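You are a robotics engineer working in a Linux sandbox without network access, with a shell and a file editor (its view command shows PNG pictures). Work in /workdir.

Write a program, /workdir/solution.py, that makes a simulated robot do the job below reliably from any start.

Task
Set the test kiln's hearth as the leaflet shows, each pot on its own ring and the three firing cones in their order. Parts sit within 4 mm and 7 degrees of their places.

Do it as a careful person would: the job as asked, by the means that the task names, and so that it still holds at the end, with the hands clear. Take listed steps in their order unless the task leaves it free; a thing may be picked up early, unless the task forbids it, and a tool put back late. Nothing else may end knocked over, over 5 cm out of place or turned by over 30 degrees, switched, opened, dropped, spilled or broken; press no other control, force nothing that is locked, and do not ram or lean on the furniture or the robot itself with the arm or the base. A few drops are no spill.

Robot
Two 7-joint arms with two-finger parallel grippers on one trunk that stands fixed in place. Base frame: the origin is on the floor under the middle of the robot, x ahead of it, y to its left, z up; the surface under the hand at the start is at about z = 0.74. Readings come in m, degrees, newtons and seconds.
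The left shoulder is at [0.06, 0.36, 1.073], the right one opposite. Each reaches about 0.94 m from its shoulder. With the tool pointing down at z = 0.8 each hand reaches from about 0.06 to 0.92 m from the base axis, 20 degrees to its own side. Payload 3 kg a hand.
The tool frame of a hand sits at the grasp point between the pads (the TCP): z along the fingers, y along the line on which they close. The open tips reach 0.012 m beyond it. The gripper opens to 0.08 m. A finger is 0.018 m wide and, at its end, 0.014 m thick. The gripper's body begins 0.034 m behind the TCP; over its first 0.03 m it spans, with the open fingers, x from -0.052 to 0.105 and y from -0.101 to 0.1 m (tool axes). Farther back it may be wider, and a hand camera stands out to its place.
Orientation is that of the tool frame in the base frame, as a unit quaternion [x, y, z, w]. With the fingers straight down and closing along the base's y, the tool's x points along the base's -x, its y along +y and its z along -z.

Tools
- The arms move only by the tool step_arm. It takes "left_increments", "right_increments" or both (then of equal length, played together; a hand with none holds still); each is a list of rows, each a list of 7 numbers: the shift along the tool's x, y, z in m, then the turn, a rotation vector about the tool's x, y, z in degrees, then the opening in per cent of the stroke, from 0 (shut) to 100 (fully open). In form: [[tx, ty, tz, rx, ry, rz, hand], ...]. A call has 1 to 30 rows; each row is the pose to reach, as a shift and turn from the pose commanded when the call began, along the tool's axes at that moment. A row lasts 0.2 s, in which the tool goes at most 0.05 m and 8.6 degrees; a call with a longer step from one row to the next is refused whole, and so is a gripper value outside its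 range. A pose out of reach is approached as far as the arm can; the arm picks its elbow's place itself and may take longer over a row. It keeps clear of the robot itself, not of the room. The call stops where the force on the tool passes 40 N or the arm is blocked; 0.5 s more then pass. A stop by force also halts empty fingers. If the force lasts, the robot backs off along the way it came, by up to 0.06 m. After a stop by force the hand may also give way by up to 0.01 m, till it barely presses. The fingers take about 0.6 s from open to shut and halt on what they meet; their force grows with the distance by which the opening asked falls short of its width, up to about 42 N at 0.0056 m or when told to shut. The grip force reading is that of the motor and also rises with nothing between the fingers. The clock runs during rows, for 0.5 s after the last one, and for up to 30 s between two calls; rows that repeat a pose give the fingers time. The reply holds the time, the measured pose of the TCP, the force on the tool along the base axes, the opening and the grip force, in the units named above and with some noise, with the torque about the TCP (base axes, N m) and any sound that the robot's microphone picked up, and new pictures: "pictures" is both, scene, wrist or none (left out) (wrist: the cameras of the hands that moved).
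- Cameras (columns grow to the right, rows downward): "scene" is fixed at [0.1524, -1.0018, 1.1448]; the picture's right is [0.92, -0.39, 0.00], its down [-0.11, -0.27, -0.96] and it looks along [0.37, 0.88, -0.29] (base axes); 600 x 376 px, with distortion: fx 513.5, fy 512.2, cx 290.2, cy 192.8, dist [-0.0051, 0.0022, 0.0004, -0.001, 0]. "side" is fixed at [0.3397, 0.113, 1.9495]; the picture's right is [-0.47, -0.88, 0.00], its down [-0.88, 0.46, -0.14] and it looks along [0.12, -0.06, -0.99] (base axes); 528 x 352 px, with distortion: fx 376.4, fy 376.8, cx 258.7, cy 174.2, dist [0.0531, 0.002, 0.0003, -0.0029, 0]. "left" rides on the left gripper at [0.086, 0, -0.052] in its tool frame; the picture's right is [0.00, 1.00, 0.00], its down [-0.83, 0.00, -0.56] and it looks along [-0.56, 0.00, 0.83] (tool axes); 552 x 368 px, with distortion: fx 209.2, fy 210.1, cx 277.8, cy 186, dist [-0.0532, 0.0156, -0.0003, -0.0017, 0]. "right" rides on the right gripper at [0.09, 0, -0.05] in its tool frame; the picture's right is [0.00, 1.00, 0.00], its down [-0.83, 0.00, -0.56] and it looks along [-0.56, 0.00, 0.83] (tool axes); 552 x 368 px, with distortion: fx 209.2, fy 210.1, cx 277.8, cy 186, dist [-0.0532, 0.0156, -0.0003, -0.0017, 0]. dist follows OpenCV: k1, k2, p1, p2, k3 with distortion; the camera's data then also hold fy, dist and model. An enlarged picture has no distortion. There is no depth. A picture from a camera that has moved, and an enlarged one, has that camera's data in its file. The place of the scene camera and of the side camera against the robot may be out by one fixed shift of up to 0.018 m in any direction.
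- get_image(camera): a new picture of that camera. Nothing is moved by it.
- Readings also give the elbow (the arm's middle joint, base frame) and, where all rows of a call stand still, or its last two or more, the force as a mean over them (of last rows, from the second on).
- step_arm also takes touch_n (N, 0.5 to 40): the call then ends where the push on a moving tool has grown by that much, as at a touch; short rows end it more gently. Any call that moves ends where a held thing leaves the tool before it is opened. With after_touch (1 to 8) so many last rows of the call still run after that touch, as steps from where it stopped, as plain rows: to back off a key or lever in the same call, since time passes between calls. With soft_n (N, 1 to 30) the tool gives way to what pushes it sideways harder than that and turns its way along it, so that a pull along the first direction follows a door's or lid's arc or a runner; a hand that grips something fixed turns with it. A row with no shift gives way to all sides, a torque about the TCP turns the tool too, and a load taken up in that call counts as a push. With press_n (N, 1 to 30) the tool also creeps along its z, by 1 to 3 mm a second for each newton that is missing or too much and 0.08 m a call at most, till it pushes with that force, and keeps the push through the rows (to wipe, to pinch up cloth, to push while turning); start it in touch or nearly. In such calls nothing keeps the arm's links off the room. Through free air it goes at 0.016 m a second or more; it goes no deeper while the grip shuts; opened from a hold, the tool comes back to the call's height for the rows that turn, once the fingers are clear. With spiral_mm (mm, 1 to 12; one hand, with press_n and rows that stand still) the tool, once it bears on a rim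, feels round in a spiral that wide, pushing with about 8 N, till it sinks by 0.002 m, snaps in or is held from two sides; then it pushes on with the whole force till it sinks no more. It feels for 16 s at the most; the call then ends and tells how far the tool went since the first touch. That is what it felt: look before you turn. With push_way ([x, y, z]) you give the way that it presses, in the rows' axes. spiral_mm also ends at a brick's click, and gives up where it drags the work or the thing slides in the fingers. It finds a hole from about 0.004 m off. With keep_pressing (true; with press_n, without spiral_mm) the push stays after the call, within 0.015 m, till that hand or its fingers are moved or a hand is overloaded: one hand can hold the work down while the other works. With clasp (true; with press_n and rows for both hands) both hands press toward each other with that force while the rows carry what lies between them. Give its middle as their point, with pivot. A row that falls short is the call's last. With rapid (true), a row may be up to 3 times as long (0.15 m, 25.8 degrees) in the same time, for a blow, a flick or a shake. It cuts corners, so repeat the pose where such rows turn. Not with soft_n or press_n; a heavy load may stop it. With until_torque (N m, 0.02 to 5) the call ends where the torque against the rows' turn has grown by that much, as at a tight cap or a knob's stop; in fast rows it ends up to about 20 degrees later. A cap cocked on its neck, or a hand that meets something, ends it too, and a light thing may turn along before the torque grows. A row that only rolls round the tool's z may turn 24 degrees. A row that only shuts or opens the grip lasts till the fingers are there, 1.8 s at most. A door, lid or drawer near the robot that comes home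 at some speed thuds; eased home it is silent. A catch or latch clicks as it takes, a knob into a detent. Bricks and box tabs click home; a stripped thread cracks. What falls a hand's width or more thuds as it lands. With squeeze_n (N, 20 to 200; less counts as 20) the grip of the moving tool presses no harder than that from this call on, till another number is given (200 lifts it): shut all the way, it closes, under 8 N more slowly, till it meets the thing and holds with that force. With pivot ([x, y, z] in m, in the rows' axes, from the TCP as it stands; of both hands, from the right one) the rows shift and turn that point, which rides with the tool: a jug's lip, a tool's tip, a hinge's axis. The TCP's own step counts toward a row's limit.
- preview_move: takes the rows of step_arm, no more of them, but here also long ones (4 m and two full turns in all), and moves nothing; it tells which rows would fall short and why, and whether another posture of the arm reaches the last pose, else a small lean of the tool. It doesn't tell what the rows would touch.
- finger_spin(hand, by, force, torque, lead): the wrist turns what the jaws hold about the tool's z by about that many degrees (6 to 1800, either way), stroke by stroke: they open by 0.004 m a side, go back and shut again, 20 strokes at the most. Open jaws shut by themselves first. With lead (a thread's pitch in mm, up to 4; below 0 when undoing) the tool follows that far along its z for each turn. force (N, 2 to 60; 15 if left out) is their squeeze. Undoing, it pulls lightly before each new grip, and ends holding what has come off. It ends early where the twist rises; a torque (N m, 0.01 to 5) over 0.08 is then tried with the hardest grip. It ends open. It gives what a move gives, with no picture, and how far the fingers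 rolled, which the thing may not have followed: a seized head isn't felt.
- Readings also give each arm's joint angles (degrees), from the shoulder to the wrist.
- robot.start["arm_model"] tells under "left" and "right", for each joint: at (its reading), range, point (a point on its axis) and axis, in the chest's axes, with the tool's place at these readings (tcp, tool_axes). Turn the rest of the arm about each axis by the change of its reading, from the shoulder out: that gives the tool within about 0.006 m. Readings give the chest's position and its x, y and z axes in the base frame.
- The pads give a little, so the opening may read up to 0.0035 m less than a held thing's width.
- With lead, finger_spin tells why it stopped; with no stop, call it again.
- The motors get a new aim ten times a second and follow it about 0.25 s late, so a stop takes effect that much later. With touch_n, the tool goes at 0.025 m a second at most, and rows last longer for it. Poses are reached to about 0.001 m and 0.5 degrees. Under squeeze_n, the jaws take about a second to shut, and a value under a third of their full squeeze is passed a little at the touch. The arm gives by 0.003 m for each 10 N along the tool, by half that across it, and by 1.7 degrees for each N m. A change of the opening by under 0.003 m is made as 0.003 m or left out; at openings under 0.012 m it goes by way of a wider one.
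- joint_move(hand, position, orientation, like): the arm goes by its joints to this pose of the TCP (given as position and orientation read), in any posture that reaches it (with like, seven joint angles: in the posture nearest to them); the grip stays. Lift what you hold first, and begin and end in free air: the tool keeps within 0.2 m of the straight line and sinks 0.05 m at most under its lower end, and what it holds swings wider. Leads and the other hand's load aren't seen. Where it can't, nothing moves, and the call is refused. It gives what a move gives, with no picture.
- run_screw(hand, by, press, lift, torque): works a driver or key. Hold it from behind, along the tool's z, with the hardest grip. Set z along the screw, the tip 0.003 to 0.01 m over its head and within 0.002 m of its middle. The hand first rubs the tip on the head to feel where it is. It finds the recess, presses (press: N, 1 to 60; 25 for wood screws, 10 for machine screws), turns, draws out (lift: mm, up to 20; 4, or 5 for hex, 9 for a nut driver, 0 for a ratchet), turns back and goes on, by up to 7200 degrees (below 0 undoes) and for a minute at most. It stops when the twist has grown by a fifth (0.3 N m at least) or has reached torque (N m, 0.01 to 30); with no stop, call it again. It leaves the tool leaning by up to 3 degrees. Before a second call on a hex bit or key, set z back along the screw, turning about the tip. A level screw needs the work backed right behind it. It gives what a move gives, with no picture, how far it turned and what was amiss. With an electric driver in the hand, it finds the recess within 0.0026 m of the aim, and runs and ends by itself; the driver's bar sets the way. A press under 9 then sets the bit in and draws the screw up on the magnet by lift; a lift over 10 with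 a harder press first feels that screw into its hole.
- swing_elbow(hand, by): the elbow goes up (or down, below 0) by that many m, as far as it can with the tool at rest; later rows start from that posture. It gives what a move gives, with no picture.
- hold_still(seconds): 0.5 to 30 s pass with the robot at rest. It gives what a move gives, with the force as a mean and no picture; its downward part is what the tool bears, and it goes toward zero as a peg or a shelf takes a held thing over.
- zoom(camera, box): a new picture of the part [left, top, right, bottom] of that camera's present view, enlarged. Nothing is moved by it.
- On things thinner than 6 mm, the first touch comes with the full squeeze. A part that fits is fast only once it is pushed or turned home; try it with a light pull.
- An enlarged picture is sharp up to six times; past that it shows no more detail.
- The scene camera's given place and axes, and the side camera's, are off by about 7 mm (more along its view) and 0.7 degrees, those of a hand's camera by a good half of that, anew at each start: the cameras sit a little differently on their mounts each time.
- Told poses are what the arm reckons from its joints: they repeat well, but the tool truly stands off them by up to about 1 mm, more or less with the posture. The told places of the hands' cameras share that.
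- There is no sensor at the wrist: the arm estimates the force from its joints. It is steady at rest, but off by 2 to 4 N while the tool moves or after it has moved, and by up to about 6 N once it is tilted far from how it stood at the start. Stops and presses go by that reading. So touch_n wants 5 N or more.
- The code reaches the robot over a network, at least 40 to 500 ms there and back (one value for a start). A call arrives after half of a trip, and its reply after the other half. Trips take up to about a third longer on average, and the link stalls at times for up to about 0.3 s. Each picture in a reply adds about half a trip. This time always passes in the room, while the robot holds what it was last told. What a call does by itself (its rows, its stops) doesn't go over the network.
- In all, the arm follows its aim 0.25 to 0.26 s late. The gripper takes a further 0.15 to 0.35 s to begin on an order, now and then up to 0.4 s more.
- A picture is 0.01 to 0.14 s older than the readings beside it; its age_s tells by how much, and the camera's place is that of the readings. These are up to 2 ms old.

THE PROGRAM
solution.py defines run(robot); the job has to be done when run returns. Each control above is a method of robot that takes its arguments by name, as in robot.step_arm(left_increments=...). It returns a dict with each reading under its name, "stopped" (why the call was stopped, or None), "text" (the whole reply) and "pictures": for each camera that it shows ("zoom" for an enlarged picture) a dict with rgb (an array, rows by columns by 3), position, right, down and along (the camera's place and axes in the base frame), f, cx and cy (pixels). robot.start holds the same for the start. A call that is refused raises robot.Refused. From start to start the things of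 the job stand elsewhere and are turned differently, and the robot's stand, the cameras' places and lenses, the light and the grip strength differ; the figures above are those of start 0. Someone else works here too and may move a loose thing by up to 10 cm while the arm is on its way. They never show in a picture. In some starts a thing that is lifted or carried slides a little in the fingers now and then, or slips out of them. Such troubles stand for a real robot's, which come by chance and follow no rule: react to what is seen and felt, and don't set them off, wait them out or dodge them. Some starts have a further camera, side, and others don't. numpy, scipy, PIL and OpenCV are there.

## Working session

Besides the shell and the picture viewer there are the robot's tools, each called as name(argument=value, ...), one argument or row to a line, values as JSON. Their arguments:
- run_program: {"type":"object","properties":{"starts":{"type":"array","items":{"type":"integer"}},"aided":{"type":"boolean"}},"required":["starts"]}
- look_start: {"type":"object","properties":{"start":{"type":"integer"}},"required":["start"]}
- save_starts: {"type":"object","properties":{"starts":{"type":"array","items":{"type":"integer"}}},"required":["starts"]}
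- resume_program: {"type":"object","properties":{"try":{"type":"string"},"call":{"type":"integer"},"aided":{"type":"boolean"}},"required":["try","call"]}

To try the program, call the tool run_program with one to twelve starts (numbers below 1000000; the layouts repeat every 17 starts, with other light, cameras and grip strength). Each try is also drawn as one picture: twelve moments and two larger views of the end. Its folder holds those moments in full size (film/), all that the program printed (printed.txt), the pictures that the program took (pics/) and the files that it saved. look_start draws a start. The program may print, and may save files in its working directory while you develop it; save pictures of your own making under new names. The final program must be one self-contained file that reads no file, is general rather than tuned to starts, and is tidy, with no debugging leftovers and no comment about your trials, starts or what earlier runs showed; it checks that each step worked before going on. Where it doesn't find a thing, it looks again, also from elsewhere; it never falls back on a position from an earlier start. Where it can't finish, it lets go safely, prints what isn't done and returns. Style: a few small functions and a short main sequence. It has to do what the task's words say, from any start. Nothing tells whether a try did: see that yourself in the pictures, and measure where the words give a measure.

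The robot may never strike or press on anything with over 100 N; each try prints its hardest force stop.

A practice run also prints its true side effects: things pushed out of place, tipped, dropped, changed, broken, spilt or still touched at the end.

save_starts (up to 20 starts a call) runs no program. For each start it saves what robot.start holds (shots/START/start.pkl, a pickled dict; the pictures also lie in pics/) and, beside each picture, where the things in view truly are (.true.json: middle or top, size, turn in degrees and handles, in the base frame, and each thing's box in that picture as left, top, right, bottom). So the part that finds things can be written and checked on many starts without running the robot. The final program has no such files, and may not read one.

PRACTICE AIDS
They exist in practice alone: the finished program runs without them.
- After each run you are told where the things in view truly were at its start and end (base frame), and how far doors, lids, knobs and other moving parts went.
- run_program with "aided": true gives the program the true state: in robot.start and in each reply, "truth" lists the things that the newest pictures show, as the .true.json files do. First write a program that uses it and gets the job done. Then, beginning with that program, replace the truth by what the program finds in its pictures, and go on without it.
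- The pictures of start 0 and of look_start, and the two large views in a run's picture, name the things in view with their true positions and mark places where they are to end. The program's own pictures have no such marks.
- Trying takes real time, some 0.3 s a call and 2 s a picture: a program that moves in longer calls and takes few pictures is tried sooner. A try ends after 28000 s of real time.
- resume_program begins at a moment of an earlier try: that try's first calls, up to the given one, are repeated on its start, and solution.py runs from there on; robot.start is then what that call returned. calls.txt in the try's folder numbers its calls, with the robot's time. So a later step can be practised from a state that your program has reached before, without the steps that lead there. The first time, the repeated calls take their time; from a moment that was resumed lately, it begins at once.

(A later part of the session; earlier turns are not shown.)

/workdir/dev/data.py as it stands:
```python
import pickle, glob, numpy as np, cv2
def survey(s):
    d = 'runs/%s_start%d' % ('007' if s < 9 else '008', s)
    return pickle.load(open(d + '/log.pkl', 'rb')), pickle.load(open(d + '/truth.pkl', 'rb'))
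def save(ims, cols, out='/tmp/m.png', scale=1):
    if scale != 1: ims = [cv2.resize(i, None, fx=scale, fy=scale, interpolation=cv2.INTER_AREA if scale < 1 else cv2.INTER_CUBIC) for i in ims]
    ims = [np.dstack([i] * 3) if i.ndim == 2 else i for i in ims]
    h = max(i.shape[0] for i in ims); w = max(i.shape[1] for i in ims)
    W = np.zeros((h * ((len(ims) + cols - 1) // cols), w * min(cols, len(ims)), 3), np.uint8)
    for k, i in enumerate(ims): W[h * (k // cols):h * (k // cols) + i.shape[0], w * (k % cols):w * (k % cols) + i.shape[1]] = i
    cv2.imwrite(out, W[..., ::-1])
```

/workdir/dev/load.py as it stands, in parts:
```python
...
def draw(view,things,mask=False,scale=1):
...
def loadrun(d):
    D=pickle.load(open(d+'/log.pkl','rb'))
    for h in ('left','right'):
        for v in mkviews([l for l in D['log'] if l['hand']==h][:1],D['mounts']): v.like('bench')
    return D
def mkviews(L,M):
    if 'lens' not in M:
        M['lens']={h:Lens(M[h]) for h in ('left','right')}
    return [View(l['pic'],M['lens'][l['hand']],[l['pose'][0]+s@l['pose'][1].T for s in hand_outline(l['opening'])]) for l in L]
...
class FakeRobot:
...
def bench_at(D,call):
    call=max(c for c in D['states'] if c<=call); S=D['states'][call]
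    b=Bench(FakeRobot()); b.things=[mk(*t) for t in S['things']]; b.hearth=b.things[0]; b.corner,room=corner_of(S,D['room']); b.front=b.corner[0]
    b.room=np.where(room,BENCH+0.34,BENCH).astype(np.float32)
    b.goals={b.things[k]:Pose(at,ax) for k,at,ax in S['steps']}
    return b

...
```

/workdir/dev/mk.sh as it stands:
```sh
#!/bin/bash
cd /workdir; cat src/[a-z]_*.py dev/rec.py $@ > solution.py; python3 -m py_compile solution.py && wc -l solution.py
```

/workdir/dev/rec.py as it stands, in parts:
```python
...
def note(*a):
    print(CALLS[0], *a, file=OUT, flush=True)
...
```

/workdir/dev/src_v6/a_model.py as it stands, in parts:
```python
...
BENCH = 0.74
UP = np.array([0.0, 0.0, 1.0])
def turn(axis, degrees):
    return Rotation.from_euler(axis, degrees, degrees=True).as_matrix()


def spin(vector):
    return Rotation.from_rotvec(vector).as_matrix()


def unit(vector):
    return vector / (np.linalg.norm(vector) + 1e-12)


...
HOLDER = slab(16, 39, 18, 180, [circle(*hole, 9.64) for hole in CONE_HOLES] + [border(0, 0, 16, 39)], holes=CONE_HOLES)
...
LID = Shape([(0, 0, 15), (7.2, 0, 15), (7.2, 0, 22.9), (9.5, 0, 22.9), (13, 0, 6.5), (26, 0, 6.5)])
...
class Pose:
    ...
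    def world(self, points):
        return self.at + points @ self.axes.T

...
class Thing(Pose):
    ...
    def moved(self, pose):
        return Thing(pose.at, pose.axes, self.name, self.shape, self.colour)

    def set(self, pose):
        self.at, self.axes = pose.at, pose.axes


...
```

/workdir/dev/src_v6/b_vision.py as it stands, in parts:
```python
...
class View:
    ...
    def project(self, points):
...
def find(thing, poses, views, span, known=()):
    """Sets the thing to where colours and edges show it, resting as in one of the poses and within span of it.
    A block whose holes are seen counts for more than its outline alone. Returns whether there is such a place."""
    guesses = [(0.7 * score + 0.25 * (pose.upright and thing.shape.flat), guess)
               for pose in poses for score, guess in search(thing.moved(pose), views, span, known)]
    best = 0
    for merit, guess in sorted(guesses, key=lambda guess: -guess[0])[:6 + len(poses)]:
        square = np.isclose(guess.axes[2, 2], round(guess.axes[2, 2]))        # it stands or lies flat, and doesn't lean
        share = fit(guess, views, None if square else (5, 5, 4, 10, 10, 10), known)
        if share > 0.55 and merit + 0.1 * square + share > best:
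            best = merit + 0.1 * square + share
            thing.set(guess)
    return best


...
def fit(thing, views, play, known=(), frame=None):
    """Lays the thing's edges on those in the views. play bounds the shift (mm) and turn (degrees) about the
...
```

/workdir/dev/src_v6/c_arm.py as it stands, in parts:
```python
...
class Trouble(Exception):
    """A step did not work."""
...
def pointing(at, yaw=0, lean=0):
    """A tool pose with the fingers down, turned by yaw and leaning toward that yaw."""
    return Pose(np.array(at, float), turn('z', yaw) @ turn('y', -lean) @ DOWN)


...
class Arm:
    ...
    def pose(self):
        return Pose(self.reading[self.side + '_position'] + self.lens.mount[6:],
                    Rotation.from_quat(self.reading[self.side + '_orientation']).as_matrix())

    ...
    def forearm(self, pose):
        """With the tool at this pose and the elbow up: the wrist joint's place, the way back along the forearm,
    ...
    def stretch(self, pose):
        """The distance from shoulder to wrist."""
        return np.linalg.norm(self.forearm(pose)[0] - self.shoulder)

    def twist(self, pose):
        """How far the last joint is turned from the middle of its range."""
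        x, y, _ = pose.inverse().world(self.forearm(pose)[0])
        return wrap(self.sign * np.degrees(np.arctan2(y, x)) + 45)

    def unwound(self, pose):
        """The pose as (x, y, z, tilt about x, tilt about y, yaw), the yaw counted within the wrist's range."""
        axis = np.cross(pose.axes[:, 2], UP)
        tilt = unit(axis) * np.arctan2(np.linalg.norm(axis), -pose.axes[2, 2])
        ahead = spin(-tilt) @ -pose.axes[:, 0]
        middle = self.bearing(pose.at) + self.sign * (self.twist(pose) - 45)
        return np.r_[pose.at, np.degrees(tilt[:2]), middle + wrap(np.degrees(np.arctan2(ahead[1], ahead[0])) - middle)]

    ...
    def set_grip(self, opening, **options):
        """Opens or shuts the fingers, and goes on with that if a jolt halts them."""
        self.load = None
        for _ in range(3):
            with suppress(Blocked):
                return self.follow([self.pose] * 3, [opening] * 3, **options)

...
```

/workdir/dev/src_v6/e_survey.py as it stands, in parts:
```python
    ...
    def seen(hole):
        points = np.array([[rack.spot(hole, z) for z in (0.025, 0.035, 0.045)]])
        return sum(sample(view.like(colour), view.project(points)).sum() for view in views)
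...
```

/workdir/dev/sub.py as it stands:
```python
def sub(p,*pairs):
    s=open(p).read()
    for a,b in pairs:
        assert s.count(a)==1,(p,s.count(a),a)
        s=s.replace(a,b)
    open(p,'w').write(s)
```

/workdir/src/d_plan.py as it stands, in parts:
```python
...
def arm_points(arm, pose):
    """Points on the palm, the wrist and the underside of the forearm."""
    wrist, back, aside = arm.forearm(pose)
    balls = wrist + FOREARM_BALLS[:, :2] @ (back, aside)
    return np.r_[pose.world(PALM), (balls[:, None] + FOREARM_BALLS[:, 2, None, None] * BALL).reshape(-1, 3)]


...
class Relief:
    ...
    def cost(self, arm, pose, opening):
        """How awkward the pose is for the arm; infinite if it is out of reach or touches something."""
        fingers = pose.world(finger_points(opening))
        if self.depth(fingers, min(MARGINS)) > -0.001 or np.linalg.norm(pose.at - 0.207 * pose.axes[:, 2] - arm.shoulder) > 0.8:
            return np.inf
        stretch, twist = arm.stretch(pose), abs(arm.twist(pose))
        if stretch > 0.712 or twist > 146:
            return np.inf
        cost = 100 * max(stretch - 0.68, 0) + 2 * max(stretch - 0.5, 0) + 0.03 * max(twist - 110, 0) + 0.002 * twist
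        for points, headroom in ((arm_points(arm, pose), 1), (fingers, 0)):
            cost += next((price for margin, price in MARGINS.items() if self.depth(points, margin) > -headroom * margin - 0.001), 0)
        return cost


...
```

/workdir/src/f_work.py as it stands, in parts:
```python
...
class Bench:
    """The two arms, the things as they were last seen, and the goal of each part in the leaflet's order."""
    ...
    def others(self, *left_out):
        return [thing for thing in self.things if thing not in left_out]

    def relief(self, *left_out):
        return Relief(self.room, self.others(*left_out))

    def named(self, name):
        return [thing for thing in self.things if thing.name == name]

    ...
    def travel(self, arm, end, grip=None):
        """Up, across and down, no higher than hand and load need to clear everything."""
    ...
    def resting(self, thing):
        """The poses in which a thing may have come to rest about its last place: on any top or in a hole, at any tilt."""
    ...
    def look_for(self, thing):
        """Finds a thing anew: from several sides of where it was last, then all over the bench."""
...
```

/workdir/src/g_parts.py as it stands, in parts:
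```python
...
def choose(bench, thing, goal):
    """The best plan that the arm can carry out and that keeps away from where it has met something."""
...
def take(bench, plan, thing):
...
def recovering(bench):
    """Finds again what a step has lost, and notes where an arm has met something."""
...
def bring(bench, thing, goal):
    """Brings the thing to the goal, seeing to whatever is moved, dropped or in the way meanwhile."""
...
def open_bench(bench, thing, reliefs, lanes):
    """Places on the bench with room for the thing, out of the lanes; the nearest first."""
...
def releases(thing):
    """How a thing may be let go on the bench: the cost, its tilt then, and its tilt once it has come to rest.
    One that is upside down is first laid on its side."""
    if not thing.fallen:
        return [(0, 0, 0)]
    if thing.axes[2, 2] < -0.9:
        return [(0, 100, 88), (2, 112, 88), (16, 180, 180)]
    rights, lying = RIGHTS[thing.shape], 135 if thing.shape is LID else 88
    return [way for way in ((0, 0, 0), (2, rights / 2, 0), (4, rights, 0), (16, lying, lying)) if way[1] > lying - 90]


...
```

View /tmp/m.png

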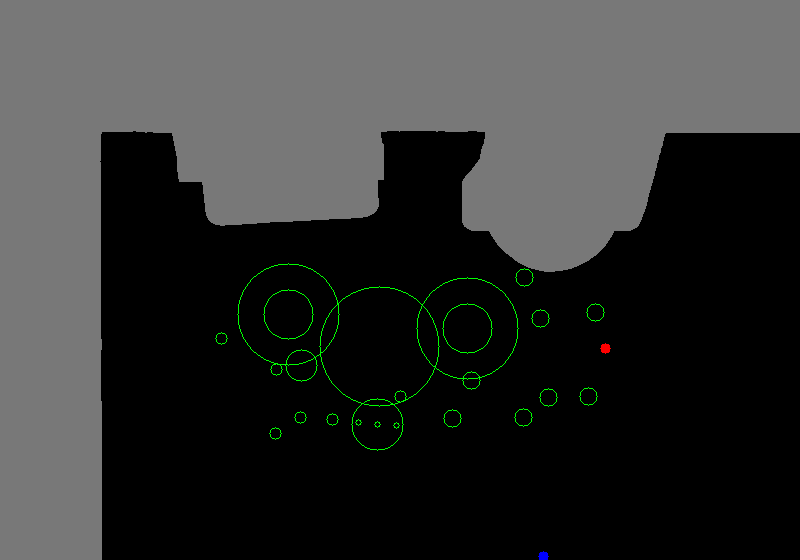

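View /workdir/runs/043_start503/film.png

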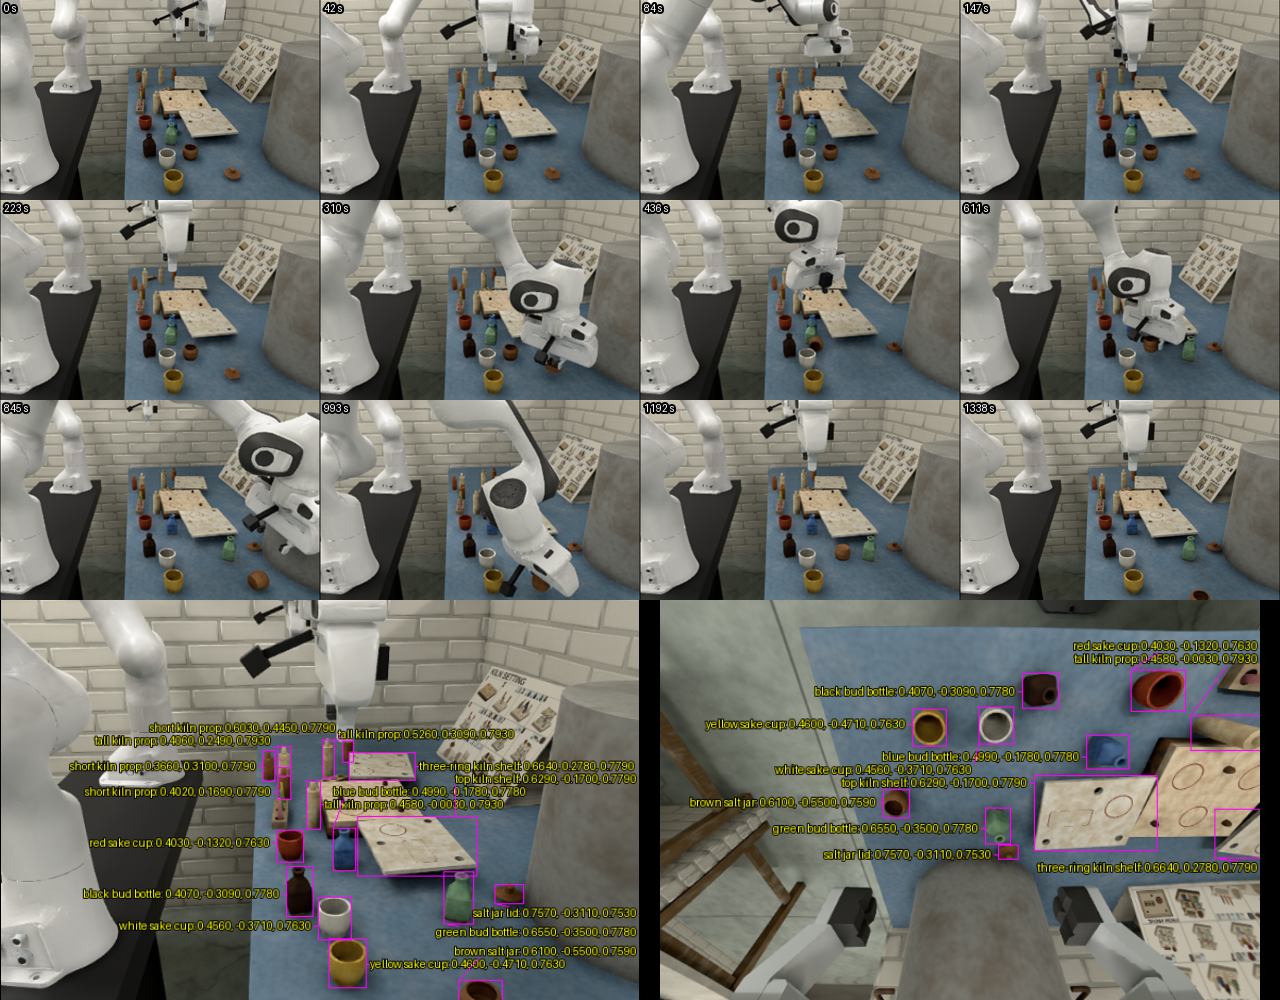

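```bash
cd /workdir/dev; cat > /tmp/q.py <<'E'
import sys; sys.path.insert(0,'/workdir/dev')
from load import *
D=pickle.load(open('/workdir/runs/043_start503/log.pkl','rb')); b=bench_at(D,400)
M=b.arms[1].robot.start['arm_model']['right']; print({k:np.round(v,3).tolist() for k,v in M.items() if k in('at','range')})
def fk(q):
    T=Pose(); pts=[]
    for k in range(7):
        p=np.array(M['point'][k]); a=np.array(M['axis'][k]); pts.append(T.world(p))
        T=T@Pose(p)@Pose(axes=spin(a*np.radians(q[k]-M['at'][k])))@Pose(-p)
    tool=T@Pose(np.array(M['tcp']),np.array(M['tool_axes']).T); c=np.array([0,0,1.073])
    return np.array(pts)+c,tool+c
for q in ([-13, 35, -8, 111, 20, 51, -150],[37, 46, -40, 143, 23, -30, -142]):
    pts,tool=fk(q); print(pts); print(tool.at,tool.axes.T); w,back,aside=b.arms[1].forearm(tool); print('model wrist',w,'back',back,'true back',unit(pts[3]-pts[5]),'aside',aside, 'twist',b.arms[1].twist(tool))
    print('lowest',arm_points(b.arms[1],tool)[:,2].min())
for t in b.things: 
    if t.at[1]<-0.2: print(t.name,t.at,t.shape.height)
E
python3 /tmp/q.py
```

```text
{'at': [17.02, 7.1, 5.34, 108.39, -0.73, 64.51, 22.62], 'range': [[-164.0, 164.0], [-99.0, 99.0], [-164.0, 164.0], [6.0, 174.0], [-164.0, 164.0], [-33.0, 179.0], [-209.0, 119.0]]}
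[[ 0.06   -0.36    1.073 ]
 [ 0.06   -0.36    1.073 ]
 [ 0.2366 -0.4008  1.3319]
 [ 0.2992 -0.4271  1.285 ]
 [ 0.5599 -0.5427  1.0149]
 [ 0.5599 -0.5427  1.0149]
 [ 0.6114 -0.5617  0.8877]]
[ 0.5943 -0.5354  0.7928] [[ 0.3938 -0.8651 -0.3106]
 [-0.9031 -0.427   0.0443]
 [-0.171   0.263  -0.9495]]
model wrist [ 0.5553 -0.5498  1.0138] back [-0.522   0.2001  0.8291] true back [-0.6637  0.2943  0.6876] aside [0.5055 0.8506 0.1446] twist -99.42936494200683
lowest 0.7900676187078856
[[ 0.06   -0.36    1.073 ]
 [ 0.06   -0.36    1.073 ]
 [ 0.2416 -0.2232  1.2925]
 [ 0.3086 -0.2392  1.247 ]
 [ 0.402  -0.4077  0.9048]
 [ 0.402  -0.4077  0.9048]
 [ 0.5274 -0.4621  0.8825]]
[ 0.5778 -0.5145  0.8139] [[ 0.4606 -0.5105  0.7261]
 [-0.7308 -0.6824 -0.0162]
 [ 0.5038 -0.5232 -0.6874]]
model wrist [ 0.489  -0.4693  1.0155] back [-0.4135  0.1053  0.9044] true back [-0.2379  0.4293  0.8713] aside [-0.8458 -0.4605 -0.2693] twist 24.513946288709946
lowest 0.8039784425953983
yellow cup [ 0.4591 -0.4714  0.74  ] 0.046
white cup [ 0.4557 -0.3707  0.74  ] 0.046
green bottle [ 0.6539 -0.3503  0.74  ] 0.076
black bottle [ 0.4067 -0.3084  0.74  ] 0.076
jar [ 0.6677 -0.4893  0.7592] 0.038
lid [ 0.7574 -0.3106  0.74  ] 0.026000000000000002
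```

```bash
cd /workdir/dev; cat > t22.py <<'E'
from load import *
import re
b=Bench(FakeRobot()); MM_=b.arms[0].robot.start['arm_model']
def fk(h,q):
    M=MM_[h]; T=Pose(); pts=[]
    for k in range(7):
        p=np.array(M['point'][k]); a=np.array(M['axis'][k]); pts.append(T.world(p))
        T=T@Pose(p)@Pose(axes=spin(a*np.radians(q[k]-M['at'][k])))@Pose(-p)
    tool=T@Pose(np.array(M['tcp']),np.array(M['tool_axes']).T); c=np.array([0,0,1.073])
    return np.array(pts)+c,tool+c
R=[]
for f in glob.glob('/workdir/runs/0[34]*/joints.txt'):
    for l in open(f):
        h=l.split()[1]; L=re.findall(r'\[(.*?)\]',l); q=eval(L[1]); pos=np.array(eval(L[0]))
        if abs(q[5]-60)<20 and np.random.rand()<0.97: continue
        pts,tool=fk(h,q); arm=b.arms[h=='right']
        if np.linalg.norm(tool.at-pos)>0.03: continue
        w,back,aside=arm.forearm(tool); al=tool.axes[:,2]
        direct=unit(arm.shoulder-(tool.at-0.207*al)); inward=unit(w-(tool.at-0.207*al))
        R.append((np.linalg.norm(w-pts[5]),q[5],q[4],np.degrees(np.arccos(-al@back)),np.degrees(np.arccos(-al@direct)),inward@direct,np.degrees(np.arccos(-al[2])),tool.at[2],f.split('/')[-2],l.split()[0]))
pickle.dump(R,open('/tmp/R.pkl','wb'))
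A=np.array([r[:8] for r in R]); print(len(A))
for lo,hi in ((0,10),(10,15),(15,20),(20,25),(25,30),(30,35),(35,40),(40,50),(50,70),(70,180)):
    s=A[(A[:,3]>=lo)&(A[:,3]<hi)]
    if len(s): print(lo,hi,len(s),'err median %.3f p90 %.3f max %.3f'%(np.median(s[:,0]),np.percentile(s[:,0],90),s[:,0].max()),'j6',s[:,1].min(),s[:,1].max())
R.sort(reverse=True); seen=set()
for r in R[:200]:
    if (r[8],int(r[9])//30) not in seen: seen.add((r[8],int(r[9])//30)); print(np.round(r[:8],2),r[8:])
E
OMP_NUM_THREADS=1 python3 t22.py | head -60
```

```text
9410
0 10 458 err median 0.022 p90 0.053 max 0.158 j6 -32.0 18.0
10 15 884 err median 0.033 p90 0.051 max 0.163 j6 -25.0 22.0
15 20 783 err median 0.008 p90 0.037 max 0.155 j6 -33.0 35.0
20 25 1159 err median 0.004 p90 0.020 max 0.090 j6 14.0 36.0
25 30 1334 err median 0.003 p90 0.019 max 0.154 j6 -30.0 40.0
30 35 1577 err median 0.002 p90 0.014 max 0.050 j6 19.0 40.0
35 40 1964 err median 0.002 p90 0.008 max 0.060 j6 14.0 42.0
40 50 253 err median 0.003 p90 0.015 max 0.040 j6 13.0 51.0
50 70 314 err median 0.007 p90 0.027 max 0.127 j6 10.0 80.0
70 180 684 err median 0.005 p90 0.013 max 0.024 j6 29.0 102.0
[  0.16 -25.   -17.    10.65  43.99  -0.31  43.2    0.87] ('043_start500', '61')
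[  0.16 -20.   -20.     8.29  49.08  -0.19  43.39   0.92] ('043_start500', '59')
[  0.16 -33.     2.    17.64  40.34  -0.34  41.87   0.82] ('043_start502', '721')
[  0.15 -30.    23.    27.74  43.63  -0.06  46.58   0.81] ('043_start503', '406')
[  0.15 -32.    24.     7.    36.65  -0.52  47.08   0.87] ('043_start501', '85')
[  0.15 -32.    25.     7.64  36.87  -0.5   47.46   0.87] ('043_start501', '119')
[  0.13  -2.   109.    12.44  65.89   0.91   8.89   0.79] ('043_start503', '88')
[ 0.13 15.   51.   58.4  78.84  0.55 58.95  0.81] ('034_start205', '54')
[  0.12  -2.   -42.    12.42  59.63   0.53  27.31   0.81] ('043_start503', '561')
[  0.11  -1.   112.    12.99  65.01   0.88   8.99   0.79] ('043_start503', '90')
[  0.1  -17.    18.    18.91  53.28   0.07  41.51   0.87] ('043_start502', '918')
[  0.1   18.   -41.    27.61  75.62   0.78  29.21   0.87] ('043_start502', '490')
[  0.09  25.   -51.    24.62  69.49   0.83  32.31   0.92] ('033_start213', '238')
[  0.09 -13.    22.     7.78  56.98   0.17  31.3    0.85] ('043_start503', '507')
[ 0.08  4.   -7.   26.38 69.23  0.63 29.71  0.78] ('042_start406', '55')
[  0.08 -10.   -14.     6.63  60.2    0.68  20.52   0.81] ('043_start502', '975')
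[ 0.07 13.   -4.   55.49 73.31  0.64 57.88  0.78] ('041_start404', '57')
[ 0.06 14.    3.   36.25 77.51  0.72 39.6   0.93] ('043_start502', '694')
[ 0.06 18.   52.    9.56 76.63  0.97  0.35  0.77] ('038_start204', '830')
[ 0.06 16.   50.    8.69 76.15  0.97  0.8   0.77] ('038_start204', '638')
[ 0.06 16.   50.    8.69 76.15  0.97  0.8   0.77] ('038_start204', '877')
[ 0.06 17.   49.    9.75 76.65  0.97  0.78  0.77] ('038_start204', '856')
[ 0.06 28.   -2.   55.58 84.23  0.78 50.92  0.78] ('043_start502', '441')
[  0.06  80.   -44.    61.89 118.1    0.88   0.49   1.08] ('035_start210', '209')
[  0.06  80.   -44.    61.89 118.1    0.88   0.49   1.08] ('033_start210', '281')
[ 0.06 17.   50.    9.43 76.45  0.97  0.19  0.76] ('038_start204', '733')
[ 0.06 16.   49.    8.97 76.34  0.97  0.36  0.77] ('038_start204', '590')
[ 0.05 18.   48.   10.83 77.76  0.98  0.73  0.77] ('038_start204', '794')
[ 0.05 17.   48.   10.05 77.14  0.97  0.56  0.77] ('038_start204', '716')
[  0.05  24.   -35.    21.48  72.28   0.93  23.85   0.92] ('035_start213', '246')
[ 0.05 17.   50.    9.45 76.75  0.97  0.27  0.77] ('038_start204', '688')
[ 0.05 16.   48.    9.25 76.52  0.97  0.16  0.76] ('038_start204', '614')
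[ 0.05 16.   46.    9.82 76.88  0.97  0.71  0.76] ('038_start204', '446')
[ 0.05 17.   47.   10.32 77.33  0.98  0.48  0.77] ('038_start204', '770')
[ 0.05 17.   46.   10.6  77.52  0.98  0.49  0.77] ('038_start204', '506')
[ 0.05 16.   46.    9.81 76.89  0.97  0.66  0.77] ('038_start204', '523')
[ 0.05 16.   46.    9.81 76.89  0.97  0.66  0.77] ('038_start204', '550')/workdir/dev/t22.py:20: RuntimeWarning: invalid value encountered in arccos
  R.append((np.linalg.norm(w-pts[5]),q[5],q[4],np.degrees(np.arccos(-al@back)),np.degrees(np.arccos(-al@direct)),inward@direct,np.degrees(np.arccos(-al[2])),tool.at[2],f.split('/')[-2],l.split()[0]))
```

```bash
cd /workdir/dev; python3 - <<'E'
import pickle,numpy as np
R=pickle.load(open('/tmp/R.pkl','rb'))
for sel in (('033','034','035','036','040'),('041','042','043')):
    A=np.array([r[:8] for r in R if r[8][:3] in sel]); print(sel)
    for lo,hi in ((0,45),(45,50),(50,55),(55,60),(60,65),(65,70),(70,75),(75,80),(80,180)):
        s=A[(A[:,4]>=lo)&(A[:,4]<hi)]
        if len(s): print(' ',lo,hi,len(s),'err median %.3f p90 %.3f max %.3f'%(np.median(s[:,0]),np.percentile(s[:,0],90),s[:,0].max()),'j6',s[:,1].min(),s[:,1].max(),'lean',s[:,6].min().round(),s[:,6].max().round())
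E
```

```text
('033', '034', '035', '036', '040')
  45 50 11 err median 0.003 p90 0.005 max 0.006 j6 6.0 8.0 lean 35.0 36.0
  50 55 12 err median 0.004 p90 0.025 max 0.026 j6 6.0 24.0 lean 24.0 79.0
  55 60 120 err median 0.013 p90 0.020 max 0.049 j6 -9.0 38.0 lean 22.0 88.0
  60 65 220 err median 0.009 p90 0.024 max 0.045 j6 -12.0 40.0 lean 15.0 88.0
  65 70 434 err median 0.006 p90 0.024 max 0.090 j6 -6.0 40.0 lean 8.0 88.0
  70 75 325 err median 0.012 p90 0.035 max 0.089 j6 -1.0 46.0 lean 1.0 87.0
  75 80 644 err median 0.008 p90 0.021 max 0.127 j6 3.0 69.0 lean nan nan
  80 180 3258 err median 0.004 p90 0.016 max 0.119 j6 10.0 102.0 lean nan nan
('041', '042', '043')
  0 45 17 err median 0.107 p90 0.158 max 0.163 j6 -33.0 40.0 lean 42.0 52.0
  45 50 10 err median 0.004 p90 0.156 max 0.158 j6 -25.0 38.0 lean 40.0 51.0
  50 55 4 err median 0.052 p90 0.098 max 0.098 j6 -17.0 29.0 lean 42.0 50.0
  55 60 38 err median 0.021 p90 0.095 max 0.122 j6 -13.0 33.0 lean 18.0 49.0
  60 65 77 err median 0.012 p90 0.036 max 0.100 j6 -10.0 36.0 lean 15.0 50.0
  65 70 61 err median 0.013 p90 0.062 max 0.129 j6 -3.0 39.0 lean 8.0 50.0
  70 75 102 err median 0.017 p90 0.037 max 0.070 j6 -2.0 40.0 lean 6.0 58.0
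  75 80 122 err median 0.007 p90 0.024 max 0.096 j6 6.0 39.0 lean nan nan
  80 180 409 err median 0.005 p90 0.019 max 0.059 j6 9.0 102.0 lean nan nan
```

```bash
cd /workdir/dev; python3 - <<'E'
import pickle,numpy as np
R=pickle.load(open('/tmp/R.pkl','rb'))
for sel in (('033','034','035','036','040'),('041','042','043')):
    A=np.array([r[:8] for r in R if r[8][:3] in sel]); print(sel)
    for lo,hi in ((-1,0),(0,.2),(.2,.4),(.4,.5),(.5,.6),(.6,.7),(.7,.8),(.8,1.1)):
        s=A[(A[:,5]>=lo)&(A[:,5]<hi)]
        if len(s): print(' ',lo,hi,len(s),'err median %.3f p90 %.3f max %.3f'%(np.median(s[:,0]),np.percentile(s[:,0],90),s[:,0].max()),'j6',s[:,1].min(),s[:,1].max(),'lean',s[:,6].min().round(),s[:,6].max().round())
E
```

```text
('033', '034', '035', '036', '040')
  -1 0 7 err median 0.014 p90 0.026 max 0.026 j6 6.0 21.0 lean 24.0 36.0
  0 0.2 1 err median 0.007 p90 0.007 max 0.007 j6 6.0 6.0 lean 36.0 36.0
  0.2 0.4 2 err median 0.011 p90 0.012 max 0.012 j6 -2.0 -1.0 lean 24.0 25.0
  0.4 0.5 4 err median 0.007 p90 0.007 max 0.008 j6 7.0 36.0 lean 32.0 36.0
  0.5 0.6 32 err median 0.010 p90 0.123 max 0.127 j6 -9.0 40.0 lean 24.0 87.0
  0.6 0.7 127 err median 0.005 p90 0.017 max 0.026 j6 4.0 73.0 lean 23.0 88.0
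  0.7 0.8 216 err median 0.003 p90 0.018 max 0.034 j6 -12.0 88.0 lean 16.0 88.0
  0.8 1.1 4635 err median 0.005 p90 0.019 max 0.090 j6 -12.0 102.0 lean nan nan
('041', '042', '043')
  -1 0 18 err median 0.149 p90 0.159 max 0.163 j6 -33.0 40.0 lean 40.0 52.0
  0 0.2 11 err median 0.007 p90 0.098 max 0.098 j6 -17.0 40.0 lean 24.0 51.0
  0.2 0.4 15 err median 0.003 p90 0.009 max 0.080 j6 -10.0 28.0 lean 24.0 50.0
  0.4 0.5 4 err median 0.000 p90 0.007 max 0.009 j6 4.0 7.0 lean 24.0 28.0
  0.5 0.6 20 err median 0.006 p90 0.116 max 0.122 j6 -2.0 35.0 lean 24.0 50.0
  0.6 0.7 23 err median 0.054 p90 0.078 max 0.079 j6 -13.0 40.0 lean 19.0 58.0
  0.7 0.8 44 err median 0.015 p90 0.067 max 0.100 j6 0.0 102.0 lean 18.0 51.0
  0.8 1.1 705 err median 0.006 p90 0.030 max 0.129 j6 -12.0 91.0 lean nan nan
```

```bash
cd /workdir; python3 - <<'E'
import sys; sys.path.insert(0,'dev')
from sub import sub
sub('src/c_arm.py',('''    def twist(self, pose):
''','''    def folding(self, pose):
        """Above 0 where the tool points so far outward that the wrist may fold under the forearm."""
        flange = pose.at - 0.207 * pose.axes[:, 2]
        return 0.5 - unit(self.forearm(pose)[0] - flange) @ unit(self.shoulder - flange)

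    def twist(self, pose):
'''))
sub('src/d_plan.py',("""        for points, headroom in""","""        cost += 16 * max(arm.folding(pose), 0)
        for points, headroom in"""))
sub('src/b_vision.py',("""    best = 0
    for merit, guess in sorted(guesses, key=lambda guess: -guess[0])[:6 + len(poses)]:
""","""    guesses, best = sorted(guesses, key=lambda guess: -guess[0])[:6 + len(poses)], 0
    over = Pose(thing.shape.height * UP, turn('y', 180))
    guesses += [(merit, guess.moved(guess @ over)) for merit, guess in guesses if thing.shape.flat and guess.fallen]
    for merit, guess in guesses:
"""),("if share > 0.55 and merit","if share > 0.55 and (square or not guess.upright) and merit"))
sub('src/g_parts.py',("    if thing.axes[2, 2] < -0.9:\n","    if thing.axes[2, 2] < -0.9 and thing.shape is not LID:\n"))
E
grep -n "def over" src/*.py; cd dev; cat > t23.py <<'E'
# re-run look_for's find on logged pictures
from load import *
import re,time
def tilt_of(p): return np.degrees(np.arccos(np.clip(p.axes[2,2],-1,1)))
for run in sys.argv[1:]:
    d='/workdir/runs/'+run; D=loadrun(d); T=open(d+'/trace.txt').read().split('\n'); last=None
    for l in T:
        m=re.match(r'(\d+) look_for (.*)',l)
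        if m: last=(int(m.group(1)),m.group(2))
        m=re.match(r'(\d+)\s+-> look_for .*? middle \[(.*?)\] tilt (\d+)(.*)',l)
        if m and last[1] in ('lid','cone holder'):
            c0,c1=last[0],int(m.group(1)); b=bench_at(D,max(c1,min(D['states']))); t=b.named(last[1])[0]; mid=np.array([float(x) for x in m.group(2).split()])
            t.set(Pose(np.r_[mid[:2]+(0.01,-0.013),BENCH])); V=mkviews([x for x in D['log'] if c0<x['call']<=c1],D['mounts'])
            if not V: continue
            r=find(t,b.resting(t),V,(0.13,0.13),b.others(t))
            print(run,c1,last[1],'was',m.group(3),m.group(4),'now %.2f tilt %.0f'%(r,tilt_of(t)),t.axes[:,2].round(2),(1000*(t.middle-mid)).round(1),flush=True)
E
export OMP_NUM_THREADS=1; (python3 t23.py 043_start502 > /tmp/a.txt & python3 t23.py 043_start501 043_start500 043_start503 > /tmp/b.txt; wait); cat /tmp/a.txt /tmp/b.txt
```

```text
src/e_survey.py:22:def overview(arm, yaw=0):
src/g_parts.py:15:def over(thing, tool, gap):
043_start501 71 cone holder was 180  now 1.32 tilt 180 [ 0. -0. -1.] [0.3 0.5 0. ]
043_start501 105 cone holder was 180  now 1.37 tilt 180 [ 0. -0. -1.] [0.3 0.4 0. ]
043_start501 139 cone holder was 180  now 1.29 tilt 180 [ 0. -0. -1.] [-0.2  0.3  0. ]
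043_start501 168 cone holder was 90  now 1.08 tilt 90 [ 0.81 -0.59  0.  ] [-0.4  0.2  0. ]
043_start501 196 cone holder was 180  now 1.37 tilt 180 [ 0. -0. -1.] [ 0.3 -0.1  0. ]
043_start501 224 cone holder was 90  now 1.09 tilt 90 [ 0.81 -0.59  0.  ] [ 0.4 -0.2  0. ]
043_start501 252 cone holder was 180  now 1.35 tilt 180 [ 0. -0. -1.] [0.  0.1 0. ]
043_start501 280 cone holder was 90  now 1.08 tilt 90 [-0.81  0.58 -0.  ] [-0.1 -0.3  0. ]
043_start501 308 cone holder was 180  now 1.37 tilt 180 [ 0. -0. -1.] [ 0.5 -0.1  0. ]
043_start501 336 cone holder was 90  now 1.07 tilt 90 [ 0.81 -0.59  0.  ] [-0.1 -0.3  0. ]
043_start501 364 cone holder was 180  now 1.37 tilt 180 [ 0. -0. -1.] [ 0.1 -0.3  0. ]
043_start500 73 cone holder was 180  now 1.36 tilt 180 [-0. -0. -1.] [0.4 0.2 0. ]
043_start500 94 cone holder was 180  now 1.36 tilt 180 [-0. -0. -1.] [0.3 0.5 0. ]
043_start500 129 cone holder was 0  now 1.60 tilt 0 [0. 0. 1.] [-0.5 -0.3  0. ]
```

```bash
cd /workdir/dev; cat > /tmp/q.py <<'E'
import sys; sys.path.insert(0,'/workdir/dev')
from load import *
D=loadrun('/workdir/runs/043_start501'); ims=[]
for c0,c1 in ((157,168),(269,280)):
    V=mkviews([x for x in D['log'] if c0<x['call']<=c1],D['mounts']); b=bench_at(D,c1); t=b.named('cone holder')[0]; t.set(Pose(np.array([0.6,0.53,BENCH])))
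    find(t,b.resting(t),V,(0.13,0.13),b.others(t)); f=t.moved(t@Pose(t.shape.height*UP,turn('y',180)))
    print(t.axes[:,2],fit(t,V,None,b.others(t)),fit(f,V,None,b.others(t)))
    for v in V[:4]:
        u=v.project(t.middle).astype(int); im=draw(v,[t],scale=4)[::-1,::-1]; im=cv2.copyMakeBorder(im,200,200,200,200,0)
        ims.append(im[4*u[1]+40:4*u[1]+360,4*u[0]+40:4*u[0]+360][::-1,::-1])
cv2.imwrite('/tmp/m.png',np.vstack([np.hstack(ims[:4]),np.hstack(ims[4:])])[...,::-1])
E
python3 /tmp/q.py
```

```text
[ 0.8081 -0.589   0.    ] 0.6935483870967742 0.6722054380664653
[-0.8118  0.5839 -0.    ] 0.6903323262839879 0.6854838709677419
```

View /tmp/m.png

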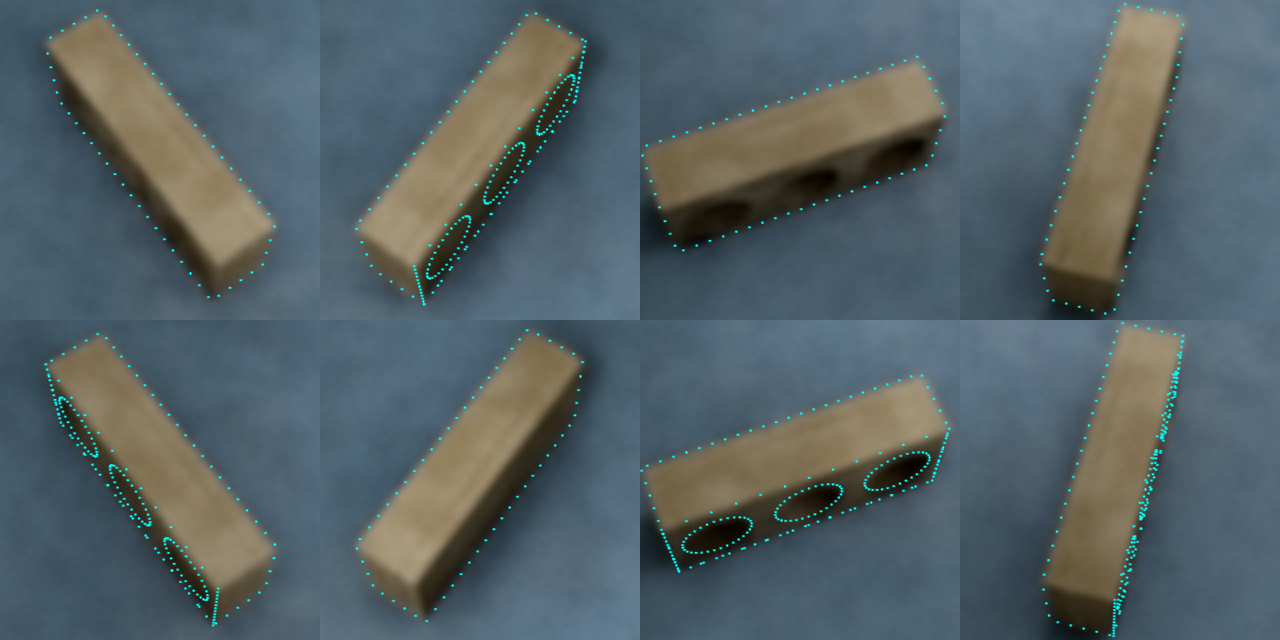

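```bash
cd /workdir; python3 - <<'E'
import sys; sys.path.insert(0,'dev')
from sub import sub
sub('src/b_vision.py',('''    A block whose holes are seen counts for more than its outline alone. Returns whether there is such a place."""
''','''    A block whose holes are seen counts for more than its outline alone, and so does lying the way that it last lay.
    Returns whether there is such a place."""
'''),
("""    over = Pose(thing.shape.height * UP, turn('y', 180))
    guesses += [(merit, guess.moved(guess @ over)) for merit, guess in guesses if thing.shape.flat and guess.fallen]
""","""    overturned, heading = Pose(thing.shape.height * UP, turn('y', 180)), thing.axes[:2, 2]
    guesses += [(merit, guess.moved(guess @ overturned)) for merit, guess in guesses if thing.shape.flat and guess.fallen]
"""),
("""        if share > 0.55 and (square or not guess.upright) and merit + 0.1 * square + share > best:
            best = merit + 0.1 * square + share
""","""        merit += share + 0.1 * square + 0.06 * heading @ guess.axes[:2, 2]
        if share > 0.55 and (square or not guess.upright) and merit > best:
            best = merit
"""))
E
sed -n '/^def find/,/^def gaps/p' src/b_vision.py; ls runs/043_start502/pics | sed -n 45,75p | tr '\n' ' '; cat runs/043_start502/pics/$(ls runs/043_start502/pics | grep json | sed -n 30p) | head -40
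```

```text
def find(thing, poses, views, span, known=()):
    """Sets the thing to where colours and edges show it, resting as in one of the poses and within span of it.
    A block whose holes are seen counts for more than its outline alone, and so does lying the way that it last lay.
    Returns whether there is such a place."""
    guesses = [(0.7 * score + 0.25 * (pose.upright and thing.shape.flat), guess)
               for pose in poses for score, guess in search(thing.moved(pose), views, span, known)]
    guesses, best = sorted(guesses, key=lambda guess: -guess[0])[:6 + len(poses)], 0
    overturned, heading = Pose(thing.shape.height * UP, turn('y', 180)), thing.axes[:2, 2]
    guesses += [(merit, guess.moved(guess @ overturned)) for merit, guess in guesses if thing.shape.flat and guess.fallen]
    for merit, guess in guesses:
        square = np.isclose(guess.axes[2, 2], round(guess.axes[2, 2]))        # it stands or lies flat, and doesn't lean
        share = fit(guess, views, None if square else (5, 5, 4, 10, 10, 10), known)
        merit += share + 0.1 * square + 0.06 * heading @ guess.axes[:2, 2]
        if share > 0.55 and (square or not guess.upright) and merit > best:
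            best = merit
            thing.set(guess)
    return best


def gaps(points, thing):
063_right.json 063_right.png 065_zoom.json 065_zoom.png 080_right.json 080_right.png 082_right.json 082_right.png 086_right.json 086_right.png 088_right.json 088_right.png 094_right.json 094_right.png 096_zoom.json 096_zoom.png 1000_zoom.json 1000_zoom.png 1017_right.json 1017_right.png 1019_right.json 1019_right.png 1022_right.json 1022_right.png 1024_right.json 1024_right.png 1029_right.json 1029_right.png 1031_zoom.json 1031_zoom.png 1038_zoom.json {"position": [0.5443, -0.6086, 0.8458], "right": [-0.6439, 0.7651, -0.0042], "down": [0.566, 0.4801, 0.6701], "along": [0.5147, 0.4292, -0.7422], "f": 380.5, "cx": 259.6, "cy": 158.3, "age_s": 0.024}
```

```bash
cd /workdir; cat > dev/rig4.py <<'E'

NAMES = ['pink cone', 'cone holder', 'lid', 'yellow cone', 'cone holder', 'lid', 'green cone']
def set_level(bench, parts):
    rng = np.random.default_rng(int(bench.hearth.at[0] * 1e6)); out = open('rig.txt', 'w'); bad = set()
    for name in NAMES:
        if name in bad: continue
        t = bench.named(name)[0]; home = Pose(t.at, t.axes); dropped = False
        try:
            for _ in range(3):
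                with recovering(bench):
                    plan = choose(bench, t, t); arm = plan.arm
                    rel = bench.relief(t); big = t.moved(t); big.shape = HOLDER
                    spots = [s for s in open_bench(bench, big, (rel,), np.zeros((1, 3))) if s.at[0] > bench.corner[0] + 0.1 and s.at[1] > bench.corner[1] + 0.15 and arm.stretch(pointing(s.at + 0.03 * UP)) < 0.65]
                    if not spots: break
                    take(bench, plan, t)
                    at = spots[0].at + (rng.uniform(0.10, 0.16)) * UP
                    bench.travel(arm, pointing(at, arm.unwound(arm.pose)[5], rng.uniform(15, 30)))
                    arm.set_grip(0.08); dropped = True
                    note('RIG dropped', name, at); break
            if not dropped: continue
            bench.look_for(t); tilt = np.degrees(np.arccos(np.clip(t.axes[2, 2], -1, 1))); c = CALLS[0]
            bring(bench, t, home); res = 'ok'
        except Trouble as e: res = 'FAIL %s' % e; tilt = np.degrees(np.arccos(np.clip(t.axes[2, 2], -1, 1))); bad.add(name)
        print(name, 'tilt %.0f' % tilt, res, CALLS[0], file=out, flush=True)
    raise Trouble('end of the test')
E
sh dev/mk.sh dev/rig4.py
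```

```text
1708 solution.py
```

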